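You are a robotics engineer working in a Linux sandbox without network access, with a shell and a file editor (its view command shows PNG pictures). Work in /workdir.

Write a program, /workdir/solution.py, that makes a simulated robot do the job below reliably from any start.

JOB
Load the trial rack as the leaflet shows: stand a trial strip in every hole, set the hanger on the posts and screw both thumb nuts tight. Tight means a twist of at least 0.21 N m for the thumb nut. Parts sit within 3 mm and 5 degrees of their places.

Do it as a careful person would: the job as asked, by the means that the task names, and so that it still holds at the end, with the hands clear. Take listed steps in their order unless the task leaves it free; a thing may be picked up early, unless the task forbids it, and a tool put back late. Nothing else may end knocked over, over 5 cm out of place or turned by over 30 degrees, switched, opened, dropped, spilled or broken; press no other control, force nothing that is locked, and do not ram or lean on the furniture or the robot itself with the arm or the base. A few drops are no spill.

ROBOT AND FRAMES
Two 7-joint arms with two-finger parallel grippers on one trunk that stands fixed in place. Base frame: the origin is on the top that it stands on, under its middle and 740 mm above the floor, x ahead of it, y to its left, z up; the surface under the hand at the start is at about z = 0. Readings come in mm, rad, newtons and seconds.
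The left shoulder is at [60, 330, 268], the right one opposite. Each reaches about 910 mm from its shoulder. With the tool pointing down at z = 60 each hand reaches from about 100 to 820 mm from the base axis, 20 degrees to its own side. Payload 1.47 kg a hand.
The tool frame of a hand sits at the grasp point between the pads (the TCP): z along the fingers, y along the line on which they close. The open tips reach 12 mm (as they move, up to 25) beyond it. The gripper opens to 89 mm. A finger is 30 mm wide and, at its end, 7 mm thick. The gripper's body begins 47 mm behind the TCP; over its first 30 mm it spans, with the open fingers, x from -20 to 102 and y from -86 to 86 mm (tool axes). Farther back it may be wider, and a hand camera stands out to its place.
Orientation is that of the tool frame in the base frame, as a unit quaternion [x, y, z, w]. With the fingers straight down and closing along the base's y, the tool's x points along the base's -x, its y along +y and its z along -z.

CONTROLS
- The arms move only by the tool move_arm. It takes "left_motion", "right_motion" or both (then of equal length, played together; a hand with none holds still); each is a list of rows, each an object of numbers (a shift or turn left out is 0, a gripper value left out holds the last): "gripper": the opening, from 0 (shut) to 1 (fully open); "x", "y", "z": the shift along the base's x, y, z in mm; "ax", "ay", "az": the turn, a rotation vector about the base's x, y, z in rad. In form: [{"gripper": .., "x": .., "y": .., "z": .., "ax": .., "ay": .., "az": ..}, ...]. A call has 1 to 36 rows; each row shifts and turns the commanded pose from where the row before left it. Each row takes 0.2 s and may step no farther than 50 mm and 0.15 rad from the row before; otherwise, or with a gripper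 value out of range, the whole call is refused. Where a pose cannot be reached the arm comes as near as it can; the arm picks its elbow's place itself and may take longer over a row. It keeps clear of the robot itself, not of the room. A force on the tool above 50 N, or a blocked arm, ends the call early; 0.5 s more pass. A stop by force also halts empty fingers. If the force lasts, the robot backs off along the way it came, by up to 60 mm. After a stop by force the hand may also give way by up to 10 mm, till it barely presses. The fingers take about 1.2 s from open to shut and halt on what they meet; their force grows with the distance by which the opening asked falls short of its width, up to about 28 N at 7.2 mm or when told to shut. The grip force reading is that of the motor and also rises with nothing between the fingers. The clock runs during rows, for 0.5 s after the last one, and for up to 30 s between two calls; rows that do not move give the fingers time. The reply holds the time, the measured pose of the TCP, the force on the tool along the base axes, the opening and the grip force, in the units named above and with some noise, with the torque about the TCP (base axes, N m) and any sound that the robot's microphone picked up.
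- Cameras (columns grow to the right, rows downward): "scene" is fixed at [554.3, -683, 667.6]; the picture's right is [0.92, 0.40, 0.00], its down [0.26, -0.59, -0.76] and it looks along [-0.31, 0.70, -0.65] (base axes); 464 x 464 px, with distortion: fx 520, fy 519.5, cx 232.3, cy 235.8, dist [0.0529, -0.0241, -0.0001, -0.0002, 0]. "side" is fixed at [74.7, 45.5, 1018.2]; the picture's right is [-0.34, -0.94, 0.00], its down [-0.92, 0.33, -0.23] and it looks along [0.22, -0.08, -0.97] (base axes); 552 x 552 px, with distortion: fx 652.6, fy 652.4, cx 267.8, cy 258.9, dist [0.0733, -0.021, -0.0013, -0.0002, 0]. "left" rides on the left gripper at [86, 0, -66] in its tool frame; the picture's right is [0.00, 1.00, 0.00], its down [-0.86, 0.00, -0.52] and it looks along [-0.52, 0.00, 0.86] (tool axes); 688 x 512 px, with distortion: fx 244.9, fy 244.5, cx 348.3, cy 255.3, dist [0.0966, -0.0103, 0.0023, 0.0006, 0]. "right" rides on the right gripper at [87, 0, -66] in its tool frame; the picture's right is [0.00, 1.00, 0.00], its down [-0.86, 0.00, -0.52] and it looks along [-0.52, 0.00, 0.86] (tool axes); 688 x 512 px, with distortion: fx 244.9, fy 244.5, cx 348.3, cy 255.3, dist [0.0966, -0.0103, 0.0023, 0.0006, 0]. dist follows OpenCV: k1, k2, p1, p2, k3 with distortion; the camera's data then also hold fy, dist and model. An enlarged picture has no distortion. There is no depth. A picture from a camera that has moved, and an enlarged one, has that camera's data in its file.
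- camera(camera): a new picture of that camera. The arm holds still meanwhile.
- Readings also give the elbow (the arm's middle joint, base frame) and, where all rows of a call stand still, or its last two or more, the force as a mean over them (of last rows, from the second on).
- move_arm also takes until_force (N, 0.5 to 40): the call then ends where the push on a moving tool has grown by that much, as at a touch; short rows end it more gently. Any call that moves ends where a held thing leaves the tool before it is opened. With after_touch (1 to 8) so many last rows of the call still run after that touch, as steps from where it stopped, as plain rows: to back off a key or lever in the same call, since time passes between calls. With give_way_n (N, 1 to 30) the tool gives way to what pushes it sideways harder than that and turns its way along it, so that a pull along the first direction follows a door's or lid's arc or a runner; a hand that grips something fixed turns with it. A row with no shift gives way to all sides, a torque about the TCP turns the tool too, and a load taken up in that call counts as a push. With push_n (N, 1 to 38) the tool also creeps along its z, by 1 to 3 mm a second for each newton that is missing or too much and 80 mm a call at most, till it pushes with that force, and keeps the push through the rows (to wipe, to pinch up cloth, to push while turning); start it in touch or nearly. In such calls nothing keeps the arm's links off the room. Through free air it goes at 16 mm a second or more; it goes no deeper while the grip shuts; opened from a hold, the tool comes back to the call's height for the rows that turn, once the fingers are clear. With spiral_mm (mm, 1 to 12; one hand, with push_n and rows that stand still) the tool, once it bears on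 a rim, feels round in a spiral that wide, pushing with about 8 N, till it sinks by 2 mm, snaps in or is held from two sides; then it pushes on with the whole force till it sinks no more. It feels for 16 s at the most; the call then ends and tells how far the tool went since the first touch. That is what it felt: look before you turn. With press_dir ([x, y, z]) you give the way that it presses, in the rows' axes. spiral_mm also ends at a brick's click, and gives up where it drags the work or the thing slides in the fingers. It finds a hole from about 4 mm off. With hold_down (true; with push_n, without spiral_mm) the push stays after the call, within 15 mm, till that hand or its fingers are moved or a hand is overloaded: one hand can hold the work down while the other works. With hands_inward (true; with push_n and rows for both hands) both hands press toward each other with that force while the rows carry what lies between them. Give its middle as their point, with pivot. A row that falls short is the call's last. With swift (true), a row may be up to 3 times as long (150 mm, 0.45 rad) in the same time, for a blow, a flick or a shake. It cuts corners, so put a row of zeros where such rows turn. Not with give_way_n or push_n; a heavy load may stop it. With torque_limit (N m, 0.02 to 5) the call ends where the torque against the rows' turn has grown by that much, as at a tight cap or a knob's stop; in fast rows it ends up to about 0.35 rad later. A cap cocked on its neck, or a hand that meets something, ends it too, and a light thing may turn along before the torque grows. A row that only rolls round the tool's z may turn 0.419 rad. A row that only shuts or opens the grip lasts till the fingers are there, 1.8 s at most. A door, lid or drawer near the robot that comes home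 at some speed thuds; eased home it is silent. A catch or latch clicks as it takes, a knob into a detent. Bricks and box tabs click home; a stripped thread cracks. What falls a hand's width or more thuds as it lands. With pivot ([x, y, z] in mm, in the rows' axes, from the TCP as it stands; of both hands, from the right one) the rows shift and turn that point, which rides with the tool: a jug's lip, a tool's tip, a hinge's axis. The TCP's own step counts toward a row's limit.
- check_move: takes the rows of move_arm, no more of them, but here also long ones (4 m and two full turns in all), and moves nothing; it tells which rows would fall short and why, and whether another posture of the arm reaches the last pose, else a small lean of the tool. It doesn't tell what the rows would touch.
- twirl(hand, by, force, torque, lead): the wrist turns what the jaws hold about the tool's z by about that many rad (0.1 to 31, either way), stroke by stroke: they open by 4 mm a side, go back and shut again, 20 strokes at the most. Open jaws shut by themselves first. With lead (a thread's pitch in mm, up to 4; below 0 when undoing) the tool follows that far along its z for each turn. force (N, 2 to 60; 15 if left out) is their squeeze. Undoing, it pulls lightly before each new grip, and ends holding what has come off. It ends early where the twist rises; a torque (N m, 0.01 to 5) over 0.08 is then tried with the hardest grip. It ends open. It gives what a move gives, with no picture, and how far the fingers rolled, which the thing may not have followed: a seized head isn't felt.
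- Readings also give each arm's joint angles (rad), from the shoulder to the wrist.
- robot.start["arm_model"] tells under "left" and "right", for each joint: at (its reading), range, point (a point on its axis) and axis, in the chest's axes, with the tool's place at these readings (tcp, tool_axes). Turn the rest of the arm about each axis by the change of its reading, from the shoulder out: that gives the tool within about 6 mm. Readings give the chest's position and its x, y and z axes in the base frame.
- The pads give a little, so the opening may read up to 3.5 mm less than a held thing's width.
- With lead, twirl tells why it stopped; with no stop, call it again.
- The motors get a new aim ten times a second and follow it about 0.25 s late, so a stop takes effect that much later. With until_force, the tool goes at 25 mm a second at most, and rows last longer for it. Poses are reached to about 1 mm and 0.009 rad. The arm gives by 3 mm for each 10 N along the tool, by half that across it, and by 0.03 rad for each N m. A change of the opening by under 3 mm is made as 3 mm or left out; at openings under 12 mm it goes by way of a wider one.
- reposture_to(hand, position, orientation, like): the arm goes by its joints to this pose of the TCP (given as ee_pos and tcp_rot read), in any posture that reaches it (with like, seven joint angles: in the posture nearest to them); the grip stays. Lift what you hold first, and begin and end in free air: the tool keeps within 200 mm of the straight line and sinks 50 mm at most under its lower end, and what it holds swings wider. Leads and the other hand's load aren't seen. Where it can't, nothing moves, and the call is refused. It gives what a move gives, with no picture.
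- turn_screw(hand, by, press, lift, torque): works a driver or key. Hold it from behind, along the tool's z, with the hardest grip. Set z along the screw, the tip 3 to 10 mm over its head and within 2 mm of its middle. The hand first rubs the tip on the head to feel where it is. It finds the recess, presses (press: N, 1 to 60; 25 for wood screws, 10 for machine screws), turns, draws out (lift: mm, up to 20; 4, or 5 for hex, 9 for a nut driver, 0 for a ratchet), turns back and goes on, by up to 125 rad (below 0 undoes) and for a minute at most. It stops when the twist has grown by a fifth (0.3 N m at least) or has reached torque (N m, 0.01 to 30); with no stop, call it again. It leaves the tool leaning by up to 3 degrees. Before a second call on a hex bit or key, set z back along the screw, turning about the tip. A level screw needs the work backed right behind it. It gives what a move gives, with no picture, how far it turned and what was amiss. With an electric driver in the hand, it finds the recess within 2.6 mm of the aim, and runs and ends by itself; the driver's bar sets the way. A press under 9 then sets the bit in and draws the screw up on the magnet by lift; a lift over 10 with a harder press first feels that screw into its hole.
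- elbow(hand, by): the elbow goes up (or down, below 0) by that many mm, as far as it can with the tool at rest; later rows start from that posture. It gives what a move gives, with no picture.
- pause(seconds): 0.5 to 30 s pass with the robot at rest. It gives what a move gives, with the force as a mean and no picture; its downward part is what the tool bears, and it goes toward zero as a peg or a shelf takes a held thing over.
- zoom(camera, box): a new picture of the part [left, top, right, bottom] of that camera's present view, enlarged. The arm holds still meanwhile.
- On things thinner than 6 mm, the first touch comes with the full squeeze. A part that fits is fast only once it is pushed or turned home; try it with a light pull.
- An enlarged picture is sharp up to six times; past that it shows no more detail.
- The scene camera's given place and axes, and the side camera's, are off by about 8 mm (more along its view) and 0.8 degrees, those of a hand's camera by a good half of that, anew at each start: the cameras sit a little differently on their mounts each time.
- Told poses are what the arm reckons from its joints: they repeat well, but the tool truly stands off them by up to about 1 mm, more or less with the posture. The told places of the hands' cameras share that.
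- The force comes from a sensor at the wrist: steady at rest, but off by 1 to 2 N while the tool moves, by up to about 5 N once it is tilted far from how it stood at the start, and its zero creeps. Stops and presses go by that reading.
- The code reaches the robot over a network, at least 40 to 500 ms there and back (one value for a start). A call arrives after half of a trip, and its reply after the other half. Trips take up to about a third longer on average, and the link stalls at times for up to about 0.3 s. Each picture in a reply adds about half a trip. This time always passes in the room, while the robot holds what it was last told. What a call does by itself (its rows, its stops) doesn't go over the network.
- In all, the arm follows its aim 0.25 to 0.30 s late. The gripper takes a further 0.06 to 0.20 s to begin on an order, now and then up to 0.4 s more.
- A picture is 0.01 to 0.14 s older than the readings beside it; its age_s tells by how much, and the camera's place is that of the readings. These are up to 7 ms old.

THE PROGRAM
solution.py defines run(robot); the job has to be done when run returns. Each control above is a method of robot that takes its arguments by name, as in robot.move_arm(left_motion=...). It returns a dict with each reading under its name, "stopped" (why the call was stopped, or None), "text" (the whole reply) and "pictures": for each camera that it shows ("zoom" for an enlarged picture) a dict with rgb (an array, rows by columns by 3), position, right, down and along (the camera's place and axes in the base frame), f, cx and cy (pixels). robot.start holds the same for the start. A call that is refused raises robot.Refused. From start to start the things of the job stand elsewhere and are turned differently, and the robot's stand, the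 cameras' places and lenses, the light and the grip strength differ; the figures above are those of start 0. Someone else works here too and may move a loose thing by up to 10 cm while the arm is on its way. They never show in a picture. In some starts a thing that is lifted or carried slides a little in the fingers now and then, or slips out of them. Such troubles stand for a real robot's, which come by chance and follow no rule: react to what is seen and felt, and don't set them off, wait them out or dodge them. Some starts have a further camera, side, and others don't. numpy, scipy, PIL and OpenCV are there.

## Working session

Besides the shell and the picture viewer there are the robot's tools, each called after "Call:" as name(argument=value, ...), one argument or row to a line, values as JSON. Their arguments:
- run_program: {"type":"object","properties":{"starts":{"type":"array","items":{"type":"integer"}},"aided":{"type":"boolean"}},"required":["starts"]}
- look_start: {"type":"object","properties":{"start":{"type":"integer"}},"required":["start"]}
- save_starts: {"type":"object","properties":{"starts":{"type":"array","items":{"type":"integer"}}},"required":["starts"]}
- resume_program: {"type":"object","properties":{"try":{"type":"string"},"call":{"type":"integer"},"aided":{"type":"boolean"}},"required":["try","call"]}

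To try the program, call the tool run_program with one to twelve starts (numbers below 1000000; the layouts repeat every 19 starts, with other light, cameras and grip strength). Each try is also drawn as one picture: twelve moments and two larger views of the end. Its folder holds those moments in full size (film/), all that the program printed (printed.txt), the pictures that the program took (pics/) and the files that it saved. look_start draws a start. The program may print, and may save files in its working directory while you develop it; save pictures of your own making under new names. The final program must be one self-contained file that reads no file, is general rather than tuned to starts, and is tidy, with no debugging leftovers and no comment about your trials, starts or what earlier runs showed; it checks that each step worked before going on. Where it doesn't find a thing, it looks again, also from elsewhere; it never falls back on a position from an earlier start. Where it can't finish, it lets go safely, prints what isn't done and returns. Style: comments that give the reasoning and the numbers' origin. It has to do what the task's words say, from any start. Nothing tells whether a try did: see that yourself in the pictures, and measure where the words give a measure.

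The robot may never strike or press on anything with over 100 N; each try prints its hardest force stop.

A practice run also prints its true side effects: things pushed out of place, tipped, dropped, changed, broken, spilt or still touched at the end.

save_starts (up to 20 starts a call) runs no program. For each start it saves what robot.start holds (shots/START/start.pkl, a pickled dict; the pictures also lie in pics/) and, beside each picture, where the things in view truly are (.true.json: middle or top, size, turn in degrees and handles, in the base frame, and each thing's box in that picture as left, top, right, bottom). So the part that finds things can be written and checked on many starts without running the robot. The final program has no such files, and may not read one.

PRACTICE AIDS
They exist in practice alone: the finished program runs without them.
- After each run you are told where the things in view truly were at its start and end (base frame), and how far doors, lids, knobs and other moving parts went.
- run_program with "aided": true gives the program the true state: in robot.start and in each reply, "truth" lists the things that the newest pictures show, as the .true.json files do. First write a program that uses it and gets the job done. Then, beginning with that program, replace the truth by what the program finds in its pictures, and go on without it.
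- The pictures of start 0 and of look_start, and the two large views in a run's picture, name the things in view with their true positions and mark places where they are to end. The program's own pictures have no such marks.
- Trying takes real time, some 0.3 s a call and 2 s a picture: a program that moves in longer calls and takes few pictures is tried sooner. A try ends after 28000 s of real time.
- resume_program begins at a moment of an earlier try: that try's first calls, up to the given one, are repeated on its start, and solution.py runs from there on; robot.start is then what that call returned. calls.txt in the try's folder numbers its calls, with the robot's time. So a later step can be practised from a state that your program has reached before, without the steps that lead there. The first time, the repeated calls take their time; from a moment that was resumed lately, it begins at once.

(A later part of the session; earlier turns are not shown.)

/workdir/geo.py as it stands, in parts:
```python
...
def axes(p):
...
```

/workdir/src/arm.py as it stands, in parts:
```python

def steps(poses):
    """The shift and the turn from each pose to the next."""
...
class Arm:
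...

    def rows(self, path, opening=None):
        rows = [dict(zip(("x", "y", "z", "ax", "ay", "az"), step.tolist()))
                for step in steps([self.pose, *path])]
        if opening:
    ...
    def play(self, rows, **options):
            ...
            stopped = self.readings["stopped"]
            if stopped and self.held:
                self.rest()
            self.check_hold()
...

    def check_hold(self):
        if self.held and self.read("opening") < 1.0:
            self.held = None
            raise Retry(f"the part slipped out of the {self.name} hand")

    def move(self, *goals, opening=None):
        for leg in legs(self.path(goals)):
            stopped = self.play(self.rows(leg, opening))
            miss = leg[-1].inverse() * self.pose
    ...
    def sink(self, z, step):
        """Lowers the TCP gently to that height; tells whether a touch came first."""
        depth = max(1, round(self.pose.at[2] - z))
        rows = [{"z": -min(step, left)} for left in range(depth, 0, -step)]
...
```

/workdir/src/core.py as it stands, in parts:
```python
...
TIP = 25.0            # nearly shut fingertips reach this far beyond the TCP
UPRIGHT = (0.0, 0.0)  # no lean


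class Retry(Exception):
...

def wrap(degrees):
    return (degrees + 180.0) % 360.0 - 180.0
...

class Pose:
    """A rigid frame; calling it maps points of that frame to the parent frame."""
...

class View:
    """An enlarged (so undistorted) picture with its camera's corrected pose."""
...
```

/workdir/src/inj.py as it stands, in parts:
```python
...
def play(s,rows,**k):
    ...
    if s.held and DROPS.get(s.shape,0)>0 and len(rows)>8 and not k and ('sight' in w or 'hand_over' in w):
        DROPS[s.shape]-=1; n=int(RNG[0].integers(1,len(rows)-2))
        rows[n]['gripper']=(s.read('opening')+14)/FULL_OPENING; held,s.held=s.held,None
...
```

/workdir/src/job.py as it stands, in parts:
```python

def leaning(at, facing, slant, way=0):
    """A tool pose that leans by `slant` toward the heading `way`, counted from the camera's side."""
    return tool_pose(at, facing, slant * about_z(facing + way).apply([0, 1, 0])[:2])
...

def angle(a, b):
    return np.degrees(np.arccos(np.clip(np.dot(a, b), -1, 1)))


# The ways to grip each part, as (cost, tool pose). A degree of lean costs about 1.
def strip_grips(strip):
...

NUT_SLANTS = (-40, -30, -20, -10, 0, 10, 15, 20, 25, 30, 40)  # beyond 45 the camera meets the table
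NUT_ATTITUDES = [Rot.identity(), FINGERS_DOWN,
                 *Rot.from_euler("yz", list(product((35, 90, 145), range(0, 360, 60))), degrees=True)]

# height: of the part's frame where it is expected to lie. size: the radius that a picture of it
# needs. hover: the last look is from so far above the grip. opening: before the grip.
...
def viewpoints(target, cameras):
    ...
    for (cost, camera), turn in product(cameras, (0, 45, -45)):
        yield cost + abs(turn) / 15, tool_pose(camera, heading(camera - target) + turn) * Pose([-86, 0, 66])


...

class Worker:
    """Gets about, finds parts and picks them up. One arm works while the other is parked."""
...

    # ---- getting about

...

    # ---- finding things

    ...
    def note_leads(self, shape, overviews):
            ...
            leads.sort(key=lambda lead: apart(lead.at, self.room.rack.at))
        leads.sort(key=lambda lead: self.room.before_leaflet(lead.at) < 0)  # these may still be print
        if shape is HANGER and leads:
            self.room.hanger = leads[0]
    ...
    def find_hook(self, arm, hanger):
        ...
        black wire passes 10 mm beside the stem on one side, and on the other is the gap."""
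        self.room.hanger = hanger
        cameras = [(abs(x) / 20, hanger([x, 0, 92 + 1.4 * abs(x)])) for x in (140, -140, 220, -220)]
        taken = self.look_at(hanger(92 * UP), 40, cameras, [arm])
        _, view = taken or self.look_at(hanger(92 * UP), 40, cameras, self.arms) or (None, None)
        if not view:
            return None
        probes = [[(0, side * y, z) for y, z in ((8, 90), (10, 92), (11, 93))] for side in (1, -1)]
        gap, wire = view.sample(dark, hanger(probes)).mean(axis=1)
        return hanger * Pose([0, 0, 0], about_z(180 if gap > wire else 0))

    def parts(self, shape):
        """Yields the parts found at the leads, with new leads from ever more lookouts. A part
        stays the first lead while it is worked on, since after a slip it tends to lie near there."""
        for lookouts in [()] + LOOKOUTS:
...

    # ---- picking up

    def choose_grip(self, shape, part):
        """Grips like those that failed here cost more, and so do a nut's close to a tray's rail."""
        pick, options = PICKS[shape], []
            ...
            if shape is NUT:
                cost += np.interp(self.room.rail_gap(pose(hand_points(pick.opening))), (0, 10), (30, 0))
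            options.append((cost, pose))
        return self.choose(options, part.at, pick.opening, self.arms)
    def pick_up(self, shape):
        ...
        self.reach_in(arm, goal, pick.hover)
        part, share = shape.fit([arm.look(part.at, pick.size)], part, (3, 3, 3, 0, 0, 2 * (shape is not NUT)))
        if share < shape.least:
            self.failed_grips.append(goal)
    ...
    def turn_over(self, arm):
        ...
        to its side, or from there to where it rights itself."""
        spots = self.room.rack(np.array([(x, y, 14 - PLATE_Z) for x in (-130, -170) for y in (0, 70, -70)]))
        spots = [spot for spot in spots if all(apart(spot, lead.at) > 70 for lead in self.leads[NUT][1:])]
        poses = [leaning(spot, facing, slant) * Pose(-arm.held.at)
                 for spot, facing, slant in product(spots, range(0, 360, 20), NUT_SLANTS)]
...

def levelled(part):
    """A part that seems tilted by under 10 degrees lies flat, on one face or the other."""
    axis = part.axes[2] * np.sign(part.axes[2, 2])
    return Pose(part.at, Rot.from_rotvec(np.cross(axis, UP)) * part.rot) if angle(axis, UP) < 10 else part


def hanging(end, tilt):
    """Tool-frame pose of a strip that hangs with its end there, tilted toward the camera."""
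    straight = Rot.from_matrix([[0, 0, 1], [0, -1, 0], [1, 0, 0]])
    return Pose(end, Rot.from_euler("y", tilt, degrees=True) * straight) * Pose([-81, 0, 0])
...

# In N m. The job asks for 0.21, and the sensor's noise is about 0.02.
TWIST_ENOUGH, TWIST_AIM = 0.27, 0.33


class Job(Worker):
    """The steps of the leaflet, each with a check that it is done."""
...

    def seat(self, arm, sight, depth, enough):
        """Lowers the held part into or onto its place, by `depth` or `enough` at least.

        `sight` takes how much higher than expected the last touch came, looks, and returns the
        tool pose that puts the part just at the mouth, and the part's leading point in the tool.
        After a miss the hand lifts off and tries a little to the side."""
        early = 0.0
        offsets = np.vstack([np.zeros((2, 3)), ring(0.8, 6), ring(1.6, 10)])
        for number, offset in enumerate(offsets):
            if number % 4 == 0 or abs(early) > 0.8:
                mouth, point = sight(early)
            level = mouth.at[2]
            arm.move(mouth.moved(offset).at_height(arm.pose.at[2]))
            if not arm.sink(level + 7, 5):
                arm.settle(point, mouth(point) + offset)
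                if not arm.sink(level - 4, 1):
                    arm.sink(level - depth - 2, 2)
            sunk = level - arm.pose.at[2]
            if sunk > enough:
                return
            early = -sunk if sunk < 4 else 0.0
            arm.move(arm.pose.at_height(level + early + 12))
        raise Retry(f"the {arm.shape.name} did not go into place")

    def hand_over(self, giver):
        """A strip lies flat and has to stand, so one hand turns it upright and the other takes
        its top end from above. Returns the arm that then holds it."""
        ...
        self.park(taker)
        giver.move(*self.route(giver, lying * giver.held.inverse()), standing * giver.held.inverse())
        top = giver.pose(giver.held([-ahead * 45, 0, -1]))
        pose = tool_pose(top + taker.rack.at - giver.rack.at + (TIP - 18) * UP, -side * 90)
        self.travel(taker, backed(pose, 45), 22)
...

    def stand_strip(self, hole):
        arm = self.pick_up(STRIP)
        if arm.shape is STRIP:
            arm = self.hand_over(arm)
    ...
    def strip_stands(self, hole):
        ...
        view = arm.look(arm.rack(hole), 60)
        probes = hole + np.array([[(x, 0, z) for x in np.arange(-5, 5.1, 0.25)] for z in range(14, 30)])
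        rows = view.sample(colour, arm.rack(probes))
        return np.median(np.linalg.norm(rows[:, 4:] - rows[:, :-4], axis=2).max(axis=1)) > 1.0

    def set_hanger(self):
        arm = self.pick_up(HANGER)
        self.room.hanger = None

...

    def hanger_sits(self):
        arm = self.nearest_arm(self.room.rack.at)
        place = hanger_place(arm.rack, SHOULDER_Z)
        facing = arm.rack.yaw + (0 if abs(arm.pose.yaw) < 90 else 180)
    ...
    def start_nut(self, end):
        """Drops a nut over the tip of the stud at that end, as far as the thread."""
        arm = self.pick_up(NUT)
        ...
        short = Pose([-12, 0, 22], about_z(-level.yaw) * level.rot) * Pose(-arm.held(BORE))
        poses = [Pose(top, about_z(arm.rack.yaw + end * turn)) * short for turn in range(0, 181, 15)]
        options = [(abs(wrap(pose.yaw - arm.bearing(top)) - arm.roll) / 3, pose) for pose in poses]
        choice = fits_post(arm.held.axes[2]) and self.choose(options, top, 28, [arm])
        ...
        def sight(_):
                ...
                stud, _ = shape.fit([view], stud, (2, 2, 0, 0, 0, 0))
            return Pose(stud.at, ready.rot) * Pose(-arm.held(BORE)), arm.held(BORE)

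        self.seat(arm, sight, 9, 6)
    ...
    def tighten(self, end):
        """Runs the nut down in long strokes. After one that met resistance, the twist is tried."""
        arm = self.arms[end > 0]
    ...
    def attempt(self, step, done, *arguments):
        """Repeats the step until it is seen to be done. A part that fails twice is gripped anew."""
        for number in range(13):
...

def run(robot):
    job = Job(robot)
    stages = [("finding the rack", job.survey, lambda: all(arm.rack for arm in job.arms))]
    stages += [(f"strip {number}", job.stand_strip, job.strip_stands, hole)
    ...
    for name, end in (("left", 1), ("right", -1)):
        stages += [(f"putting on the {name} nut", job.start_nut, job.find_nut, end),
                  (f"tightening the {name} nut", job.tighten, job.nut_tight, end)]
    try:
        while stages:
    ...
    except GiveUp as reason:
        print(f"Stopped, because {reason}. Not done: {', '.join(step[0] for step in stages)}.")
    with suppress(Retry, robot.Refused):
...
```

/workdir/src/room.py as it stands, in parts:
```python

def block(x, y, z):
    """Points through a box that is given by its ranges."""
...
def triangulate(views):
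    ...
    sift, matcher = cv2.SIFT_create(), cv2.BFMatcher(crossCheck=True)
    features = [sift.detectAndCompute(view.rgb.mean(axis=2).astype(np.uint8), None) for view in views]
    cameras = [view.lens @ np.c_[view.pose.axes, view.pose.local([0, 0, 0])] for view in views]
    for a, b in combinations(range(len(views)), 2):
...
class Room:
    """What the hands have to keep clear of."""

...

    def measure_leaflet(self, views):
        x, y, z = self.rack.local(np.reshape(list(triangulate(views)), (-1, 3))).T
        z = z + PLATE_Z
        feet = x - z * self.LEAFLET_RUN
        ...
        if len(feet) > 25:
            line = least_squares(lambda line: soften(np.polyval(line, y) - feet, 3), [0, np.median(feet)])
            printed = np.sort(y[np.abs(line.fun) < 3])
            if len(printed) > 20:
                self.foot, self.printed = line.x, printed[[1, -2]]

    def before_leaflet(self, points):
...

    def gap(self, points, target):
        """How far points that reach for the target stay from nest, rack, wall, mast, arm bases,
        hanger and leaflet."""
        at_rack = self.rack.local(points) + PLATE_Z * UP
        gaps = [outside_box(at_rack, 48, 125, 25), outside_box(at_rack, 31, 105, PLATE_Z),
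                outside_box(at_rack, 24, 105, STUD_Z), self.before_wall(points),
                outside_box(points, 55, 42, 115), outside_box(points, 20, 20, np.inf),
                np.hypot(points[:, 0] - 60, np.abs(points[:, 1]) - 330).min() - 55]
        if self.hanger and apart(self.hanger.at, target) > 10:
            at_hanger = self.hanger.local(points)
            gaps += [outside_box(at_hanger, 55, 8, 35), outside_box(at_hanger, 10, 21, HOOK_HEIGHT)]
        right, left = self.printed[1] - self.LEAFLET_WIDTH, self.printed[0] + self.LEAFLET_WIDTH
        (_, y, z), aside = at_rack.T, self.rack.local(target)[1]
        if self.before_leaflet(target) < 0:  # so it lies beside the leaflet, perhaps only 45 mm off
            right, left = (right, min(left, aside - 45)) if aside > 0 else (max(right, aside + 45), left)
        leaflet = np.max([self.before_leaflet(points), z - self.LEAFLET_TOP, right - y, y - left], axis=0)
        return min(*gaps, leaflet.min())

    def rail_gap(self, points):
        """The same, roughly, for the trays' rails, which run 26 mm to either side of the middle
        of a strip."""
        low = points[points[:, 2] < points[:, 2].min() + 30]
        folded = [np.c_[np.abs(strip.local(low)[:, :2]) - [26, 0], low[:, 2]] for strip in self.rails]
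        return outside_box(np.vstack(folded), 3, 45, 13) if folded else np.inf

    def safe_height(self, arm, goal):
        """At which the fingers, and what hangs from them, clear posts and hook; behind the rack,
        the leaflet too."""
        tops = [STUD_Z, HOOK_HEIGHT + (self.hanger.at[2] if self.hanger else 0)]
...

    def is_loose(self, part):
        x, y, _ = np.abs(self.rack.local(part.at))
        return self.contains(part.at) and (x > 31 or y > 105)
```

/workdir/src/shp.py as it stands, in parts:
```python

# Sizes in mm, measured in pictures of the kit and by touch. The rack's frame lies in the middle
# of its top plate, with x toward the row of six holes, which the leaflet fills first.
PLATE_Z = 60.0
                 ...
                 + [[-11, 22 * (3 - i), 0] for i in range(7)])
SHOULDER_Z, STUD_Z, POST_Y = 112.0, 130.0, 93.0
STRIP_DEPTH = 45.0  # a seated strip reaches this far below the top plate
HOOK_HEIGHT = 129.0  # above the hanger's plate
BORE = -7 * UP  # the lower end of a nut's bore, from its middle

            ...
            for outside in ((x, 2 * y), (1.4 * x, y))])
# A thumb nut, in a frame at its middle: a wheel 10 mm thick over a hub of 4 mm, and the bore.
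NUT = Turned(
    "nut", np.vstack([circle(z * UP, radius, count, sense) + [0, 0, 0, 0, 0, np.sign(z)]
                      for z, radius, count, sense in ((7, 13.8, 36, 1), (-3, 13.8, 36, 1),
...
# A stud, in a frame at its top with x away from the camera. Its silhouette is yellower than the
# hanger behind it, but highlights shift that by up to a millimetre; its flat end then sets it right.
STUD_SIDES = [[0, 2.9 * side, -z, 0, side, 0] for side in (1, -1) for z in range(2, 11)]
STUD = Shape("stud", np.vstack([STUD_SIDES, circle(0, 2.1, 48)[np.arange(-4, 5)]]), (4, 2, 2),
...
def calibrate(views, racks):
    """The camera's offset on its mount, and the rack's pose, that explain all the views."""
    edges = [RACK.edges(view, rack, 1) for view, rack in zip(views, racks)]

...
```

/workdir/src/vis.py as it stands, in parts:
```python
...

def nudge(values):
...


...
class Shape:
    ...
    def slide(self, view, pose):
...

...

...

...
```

```bash
cd /workdir/src; cat > e5.py <<'E'
from ed import *
s=open('core.py').read()
open('core.py','w').write('''"""Loads the trial rack: thirteen strips, then the hanger, then both thumb nuts, screwed tight.

Everything is found with the hand cameras, which are first calibrated on the rack's holes. A part
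is spotted by its tint and measured by fitting its known outline to the edges in a picture. It is
looked at just before the grip, and again in the hand, and then goes into place by feel. Each step
is checked by sight before the next begins, and is repeated if it did not work.

Lengths are in mm and angles in degrees, unless a comment says otherwise.
"""
'''+s)
sub('core.py',"def wrap(degrees):","# ---- geometry\n\ndef wrap(degrees):")
sub('core.py','''class Pose:''','''def angle(a, b):
    return np.degrees(np.arccos(np.clip(np.dot(a, b), -1, 1)))


class Pose:''')
sub('job.py','''def angle(a, b):
    return np.degrees(np.arccos(np.clip(np.dot(a, b), -1, 1)))


''','')
s=open('job.py').read(); i=s.index('def leaning('); j=s.index('# The ways to grip')
sub('core.py','class View:',s[i:j]+'# ---- seeing\n\nclass View:')
open('job.py','w').write(s[:i]+'# ---- finding parts and picking them up\n\n'+s[j:])
sub('core.py','''    """A tool pose that leans by `slant` toward the heading `way`, counted from the camera's side."""''','''    """A tool pose that leans by `slant` toward the heading `way`, counted from the camera."""''')
sub('vis.py','''        steps = view.sample(colour, pose(points + falls)) - view.sample(colour, pose(points - falls))
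        scores = np.nansum(np.sqrt(np.linalg.norm(steps, axis=2)), axis=1)
''','''        outside, inside = (view.sample(colour, pose(points + side * falls)) for side in (1, -1))
        scores = np.nansum(np.sqrt(np.linalg.norm(outside - inside, axis=2)), axis=1)
''')
sub('vis.py','''def nudge(values):
''','''def nudge(values):
    """The pose of a shift and a rotation vector."""
''')
sub('vis.py','''        first."""
        image''','''        first. For each turn, the picture is warped into a view from above and probed there."""
        image''')
sub('vis.py','''def edge_misses(camera, pose, edges):
''','''def edge_misses(camera, pose, edges):
    """How far the outline points lie from the planes of sight through their edges."""
''')
sub('shp.py',"# Sizes in mm, measured in pictures of the kit and by touch. The rack's frame lies in the middle\n","# ---- the kit\n\n# Its sizes are measured in pictures and by touch. The rack's frame lies in the middle\n")
sub('shp.py','''STRIP_DEPTH = 45.0  # a seated''','''STRIP_DEPTH = 45.0   # a seated''')
sub('shp.py','''BORE = -7 * UP  # the''','''BORE = -7 * UP       # the''')
sub('shp.py',"SHOULDER_Z, STUD_Z, POST_Y = 112.0, 130.0, 93.0\n","POST_Y = 93.0\nSHOULDER_Z = 112.0   # of a post; the hanger rests there\nSTUD_Z = 130.0       # the top of its threaded end\n")
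sub('shp.py',"# A thumb nut, in a frame at its middle: a wheel 10 mm thick over a hub of 4 mm, and the bore.\n","# A thumb nut, in a frame at its middle: a wheel 10 mm thick over a hub of 4 mm, and the bore.\n# It hides about half of these circles itself.\n")
sub('shp.py',"# hanger behind it, but highlights shift that by up to a millimetre; its flat end then sets it right.\n","# hanger behind it. Highlights shift that by up to a millimetre, which its flat end sets right.\n")
sub('shp.py','''    """The camera's offset on its mount, and the rack's pose, that explain all the views."""
''','''    """The camera's offset on its mount, and the rack's pose, that explain all the views. A weak
    pull toward no offset settles what they leave open."""
''')
sub('arm.py',"def steps(poses):","# ---- moving an arm\n\ndef steps(poses):")
sub('arm.py','''    def rows(self, path, opening=None):
''','''    def rows(self, path, opening=None):
        """The path as move_arm takes it."""
''')
sub('arm.py','''    def check_hold(self):
''','''    def check_hold(self):
        """The thinnest part keeps the fingers 4 mm apart."""
''')
sub('arm.py','''            if stopped and self.held:
                self.rest()''','''            if stopped and self.held:
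                self.rest()  # if the part is gone, the fingers now shut''')
sub('arm.py','''    def move(self, *goals, opening=None):
''','''    def move(self, *goals, opening=None):
        """Through free air. A miss of several times the arm's accuracy means it was held up."""
''')
sub('room.py',"def block(x, y, z):","# ---- keeping clear\n\ndef block(x, y, z):")
sub('room.py','''    features = [sift.detectAndCompute(view.rgb.mean(axis=2).astype(np.uint8), None) for view in views]
''','''    features = [sift.detectAndCompute(np.uint8(view.rgb.mean(axis=2)), None) for view in views]
''')
sub('room.py','''    """What the hands have to keep clear of."""''','''    """What the hands have to keep clear of. The sizes are measured in pictures."""''')
sub('room.py','''    def measure_leaflet(self, views):
''','''    def measure_leaflet(self, views):
        """Its print is the only rich pattern behind the rack that stands clear of the table."""
''')
sub('room.py','''            line = least_squares(lambda line: soften(np.polyval(line, y) - feet, 3), [0, np.median(feet)])
            printed = np.sort(y[np.abs(line.fun) < 3])
            if len(printed) > 20:
                self.foot, self.printed = line.x, printed[[1, -2]]
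''','''            fit = least_squares(lambda line: soften(np.polyval(line, y) - feet, 3),
                                [0, np.median(feet)])
            printed = np.sort(y[np.abs(fit.fun) < 3])
            if len(printed) > 20:
                self.foot, self.printed = fit.x, printed[[1, -2]]
''')
between('room.py',"    def gap(","    def rail_gap",'''    def gap(self, points, target):
        """How far points that reach for the target stay from everything else."""
        at_rack = self.rack.local(points) + PLATE_Z * UP
        gaps = [outside_box(at_rack, 48, 125, 25),       # nest
                outside_box(at_rack, 31, 105, PLATE_Z),  # rack
                outside_box(at_rack, 24, 105, STUD_Z),   # what stands in it
                outside_box(points, 55, 42, 115),        # the robot's mast
                outside_box(points, 20, 20, np.inf),
                np.hypot(points[:, 0] - 60, np.abs(points[:, 1]) - 330).min() - 55,  # arm bases
                self.before_wall(points), self.leaflet_gap(points, target)]
        if self.hanger and apart(self.hanger.at, target) > 10:
            at_hanger = self.hanger.local(points)
            gaps += [outside_box(at_hanger, 55, 8, 35), outside_box(at_hanger, 10, 21, HOOK_HEIGHT)]
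        return min(gaps)

    def leaflet_gap(self, points, target):
        """The leaflet is taken to reach as far either way as the print that was found allows."""
        right, left = self.printed[1] - self.LEAFLET_WIDTH, self.printed[0] + self.LEAFLET_WIDTH
        if self.before_leaflet(target) < 0:  # so it lies beside the leaflet, perhaps only 45 mm off
            if (aside := self.rack.local(target)[1]) > 0:
                left = min(left, aside - 45)
            else:
                right = max(right, aside + 45)
        _, y, z = self.rack.local(points).T
        above = z + PLATE_Z - self.LEAFLET_TOP
        return np.max([self.before_leaflet(points), above, right - y, y - left], axis=0).min()

''')
sub('room.py','''        """The same, roughly, for the trays' rails, which run 26 mm to either side of the middle
        of a strip."""''','''        """How far the points stay from the trays' rails, which run about 26 mm to either side of
        the middle of a strip."""''')
sub('room.py','''        folded = [np.c_[np.abs(strip.local(low)[:, :2]) - [26, 0], low[:, 2]] for strip in self.rails]
''','''        folded = [np.c_[np.abs(strip.local(low)[:, :2]) - [26, 0], low[:, 2]]
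                  for strip in self.rails]
''')
sub('room.py','''    def is_loose(self, part):
''','''    def is_loose(self, part):
        """Whether it lies in this workplace, and outside the rack."""
''')
# job
s=open('job.py').read(); i=s.index('def levelled('); j=s.index('def hanging(')
open('job.py','w').write(s[:i]+'# ---- the job\n\n# In N m. The job asks for 0.21, and the sensor\'s noise is about 0.02.\nTWIST_ENOUGH, TWIST_AIM = 0.27, 0.33\n\n\n'+s[j:].replace('''# In N m. The job asks for 0.21, and the sensor's noise is about 0.02.
TWIST_ENOUGH, TWIST_AIM = 0.27, 0.33


''',''))
sub('job.py','''class Worker:''','''def levelled(part):
    """A part that seems tilted by under 10 degrees lies flat, on one face or the other."""
    axis = part.axes[2] * np.sign(part.axes[2, 2])
    if angle(axis, UP) >= 10:
        return part
    return Pose(part.at, Rot.from_rotvec(np.cross(axis, UP)) * part.rot)


class Worker:''')
for h in ("getting about","finding things","picking up"): sub('job.py',"    # ---- %s\n\n"%h,"")
sub('job.py','''NUT_SLANTS = (-40, -30, -20, -10, 0, 10, 15, 20, 25, 30, 40)  # beyond 45 the camera meets the table
NUT_ATTITUDES = [Rot.identity(), FINGERS_DOWN,
                 *Rot.from_euler("yz", list(product((35, 90, 145), range(0, 360, 60))), degrees=True)]
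''','''NUT_SLANTS = (-40, -30, -20, -10, 0, 10, 15, 20, 25, 30, 40)  # beyond 45 the camera meets the table
# Upright, on its back, or on its rim in any direction.
NUT_ATTITUDES = [Rot.from_euler("yz", angles, degrees=True)
                 for angles in [(0, 0), (180, 180), *product((35, 90, 145), range(0, 360, 60))]]
''')
sub('job.py',"        leads.sort(key=lambda lead: self.room.before_leaflet(lead.at) < 0)  # these may still be print\n","        leads.sort(key=lambda lead: self.room.before_leaflet(lead.at) < 0)  # may still be print\n")
sub('job.py','''        self.room.hanger = hanger
        cameras = [(abs(x) / 20, hanger([x, 0, 92 + 1.4 * abs(x)])) for x in (140, -140, 220, -220)]
        taken = self.look_at(hanger(92 * UP), 40, cameras, [arm])
        _, view = taken or self.look_at(hanger(92 * UP), 40, cameras, self.arms) or (None, None)
        if not view:
            return None
        probes = [[(0, side * y, z) for y, z in ((8, 90), (10, 92), (11, 93))] for side in (1, -1)]
        gap, wire = view.sample(dark, hanger(probes)).mean(axis=1)
        return hanger * Pose([0, 0, 0], about_z(180 if gap > wire else 0))
''','''        self.room.hanger = hanger
        cameras = [(abs(x) / 20, hanger([x, 0, 92 + 1.4 * abs(x)])) for x in (140, -140, 220, -220)]
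        probes = [[(0, side * y, z) for y, z in ((8, 90), (10, 92), (11, 93))] for side in (1, -1)]
        for looker in arm, self.other(arm):
            if taken := self.look_at(hanger(92 * UP), 40, cameras, [looker]):
                gap, wire = taken[1].sample(dark, hanger(probes)).mean(axis=1)
                return hanger * Pose([0, 0, 0], about_z(180 if gap > wire else 0))
        return None
''')
sub('job.py','''        """Grips like those that failed here cost more, and so do a nut's close to a tray's rail."""''','''        """A grip costs more if it is like one that failed on this part, or if it brings the
        fingers down to the table beside a tray's rail."""''')
sub('job.py','''                cost += np.interp(self.room.rail_gap(pose(hand_points(pick.opening))), (0, 10), (30, 0))
''','''                gap = self.room.rail_gap(pose(hand_points(pick.opening)))
                cost += np.interp(gap, (0, 10), (30, 0))
''')
sub('job.py','''        part, share = shape.fit([arm.look(part.at, pick.size)], part, (3, 3, 3, 0, 0, 2 * (shape is not NUT)))
''','''        view = arm.look(part.at, pick.size)
        part, share = shape.fit([view], part, (3, 3, 3, 0, 0, 0 if shape is NUT else 2))
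''')
sub('job.py','''        spots = self.room.rack(np.array([(x, y, 14 - PLATE_Z) for x in (-130, -170) for y in (0, 70, -70)]))
        spots = [spot for spot in spots if all(apart(spot, lead.at) > 70 for lead in self.leads[NUT][1:])]
''','''        spots = self.room.rack(list(product((-130, -170), (0, 70, -70), [14 - PLATE_Z])))
        others = self.leads[NUT][1:]
        spots = [spot for spot in spots if all(apart(spot, other.at) > 70 for other in others)]
''')
between('job.py',"    def seat(","    def hand_over",'''    def seat(self, arm, sight, depth, enough):
        """Lowers the held part into or onto its place, by `depth` or `enough` at least.

        `sight` takes how much higher than expected the last touch came, looks, and returns the
        tool pose that puts the part just at the mouth, and the part's leading point in the tool.
        The parts have about 0.7 mm of play, so after a miss the hand lifts off and tries in steps
        of that size, first along the line of sight, which a picture tells least about."""
        early = 0.0
        offsets = np.vstack([np.zeros((2, 3)), ring(0.8, 6)[[3, 0, 4, 1, 2, 5]], ring(1.6, 10)])
        for number, offset in enumerate(offsets):
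            if number % 4 == 0 or abs(early) > 0.8:
                mouth, point = sight(early)
            aim, level = mouth.moved(about_z(mouth.yaw).apply(offset)), mouth.at[2]
            arm.move(aim.at_height(arm.pose.at[2]))
            if not arm.sink(level + 7, 5):
                arm.settle(point, aim(point))
                if not arm.sink(level - 4, 1):  # slowest where a miss would show
                    arm.sink(level - depth - 2, 2)
            sunk = level - arm.pose.at[2]
            if sunk > enough:
                return
            early = -sunk if sunk < 4 else 0.0
            arm.move(arm.pose.at_height(level + early + 12))
        raise Retry(f"the {arm.shape.name} did not go into place")

''')
sub('job.py','''        giver.move(*self.route(giver, lying * giver.held.inverse()), standing * giver.held.inverse())
        top = giver.pose(giver.held([-ahead * 45, 0, -1]))
''','''        grip = giver.held.inverse()
        giver.move(*self.route(giver, lying * grip), standing * grip)
        top = giver.pose(giver.held([-ahead * 45, 0, -1]))
        # The arms' reckonings differ by as much as their views of the rack do.
''')
sub('job.py','''    def stand_strip(self, hole):
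''','''    def stand_strip(self, hole):
        """The fingers close across the rows, and let go by just enough to clear the next strip."""
''')
sub('job.py','''    def set_hanger(self):
''','''    def set_hanger(self):
        """Lowers the hanger over both studs, down to the posts' shoulders."""
''')
sub('job.py','''    def hanger_sits(self):
''','''    def hanger_sits(self):
        """Against the rack only part of the hanger's outline shows."""
''')
sub('job.py','''        """Drops a nut over the tip of the stud at that end, as far as the thread."""''','''        """Sets a nut on the stud at that end. It slides 9 mm down before the thread takes."""''')
sub('job.py','''        poses = [Pose(top, about_z(arm.rack.yaw + end * turn)) * short for turn in range(0, 181, 15)]
''','''        facings = arm.rack.yaw + end * np.arange(0, 181, 15)
        poses = [Pose(top, about_z(facing)) * short for facing in facings]
''')
sub('job.py','''            return Pose(stud.at, ready.rot) * Pose(-arm.held(BORE)), arm.held(BORE)
''','''            # Measured by touch, the stud stands 0.3 mm farther off than its outline suggests.
            return Pose(stud([0.3, 0, 0]), ready.rot) * Pose(-arm.held(BORE)), arm.held(BORE)
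''')
sub('job.py','''        """Runs the nut down in long strokes. After one that met resistance, the twist is tried."""''','''        """Runs the nut down in long strokes: six turns, and over twice as many are allowed. After
        a stroke that meets resistance, the next one measures the twist."""''')
sub('job.py','''        """Repeats the step until it is seen to be done. A part that fails twice is gripped anew."""''','''        """Repeats the step until it is seen to be done. After two failures with a part in hand,
        that is put back to be gripped anew."""''')
sub('job.py','''def run(robot):
''','''def run(robot):
    """Does the job, and ends with empty hands, parked clear of the work."""
''')
s=open('job.py').read()
s=s.replace('''hole)
              for number''','''hole)
               for number''').replace('''end),
                  (f"tight''','''end),
                   (f"tight''').replace("step[0] for step in stages","stage[0] for stage in stages")
open('job.py','w').write(s)
E
python3 e5.py; ./mk.sh; cat > fin.sh <<'E'
#!/bin/bash
cd /workdir/src; cat core.py vis.py shp.py arm.py room.py job.py > ../solution.py; python3 - <<'P'
import ast,re,builtins
s=open('../solution.py').read(); g={}; exec(s,g); t=ast.parse(s)
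for i,l in enumerate(s.split('\n'),1):
    if len(l)>100: print(i,len(l),l.strip()[:70])
names={n.name for n in ast.walk(t) if isinstance(n,(ast.FunctionDef,ast.ClassDef))}|set(g)
print('once:',[n for n in names if len(re.findall(r'\b%s\b'%n,s))==1])
for f in ast.walk(t):
    if isinstance(f,ast.FunctionDef):
        st={n.id for n in ast.walk(f) if isinstance(n,ast.Name) and isinstance(n.ctx,ast.Store)}|{a.arg for a in f.args.args}; ld={n.id for n in ast.walk(f) if isinstance(n,ast.Name) and isinstance(n.ctx,ast.Load)}
        if st-ld-{'_','self'}: print('unused',f.name,st-ld)
import symtable
def walk(b):
    for y in b.get_symbols():
        if y.is_global() and y.get_name() not in g and not hasattr(builtins,y.get_name()): print('undefined',b.get_name(),y.get_name())
    for c in b.get_children(): walk(c)
walk(symtable.symtable(s,'s','exec')); print(s.count('\n'),'lines')
P
E
chmod +x fin.sh; ./fin.sh
```

```text
822 108 yield cost + abs(turn) / 15, tool_pose(camera, heading(camera - target
1033 101 stays the first lead while it is worked on, since after a slip it tend
1264 104 probes = hole + np.array([[(x, 0, z) for x in np.arange(-5, 5.1, 0.25)
once: ['__call__', '__mul__']
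undefined top i
undefined top hole
undefined top y
undefined top x
undefined top outside
undefined top z
undefined top radius
undefined top count
undefined top sense
undefined top far
undefined top side
undefined top angles
1413 lines
```

```bash
cd /workdir/src; cat > e6.py <<'E'
from ed import *
sub('job.py','''        yield cost + abs(turn) / 15, tool_pose(camera, heading(camera - target) + turn) * Pose([-86, 0, 66])
''','''        facing = heading(camera - target) + turn
        yield cost + abs(turn) / 15, tool_pose(camera, facing) * Pose(-CAMERA)
''')
sub('core.py',"UPRIGHT = (0.0, 0.0)  # no lean\n","UPRIGHT = (0.0, 0.0)  # no lean\nCAMERA = np.array([86.0, 0.0, -66.0])  # in the tool frame\n")
sub('job.py','''        stays the first lead while it is worked on, since after a slip it tends to lie near there."""''','''        stays the first lead while it is worked on: after a slip it tends to lie near there."""''')
sub('job.py','''        probes = hole + np.array([[(x, 0, z) for x in np.arange(-5, 5.1, 0.25)] for z in range(14, 30)])
''','''        probes = hole + [[(x, 0, z) for x in np.arange(-5, 5.1, 0.25)] for z in range(14, 30)]
''')
sub('inj.py',"integers(1,len(rows)-2)","integers(len(rows)//2,len(rows))")
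sub('t9.py',"job.find_nut, end)\n","job.find_nut, end)\n            job.attempt(job.tighten, job.nut_tight, end)\n")
E
python3 e6.py; ./fin.sh | grep -v "undefined top"; ./mk.sh "inj.py t9.py"
```

```text
once: ['__call__', '__mul__']
1415 lines
```

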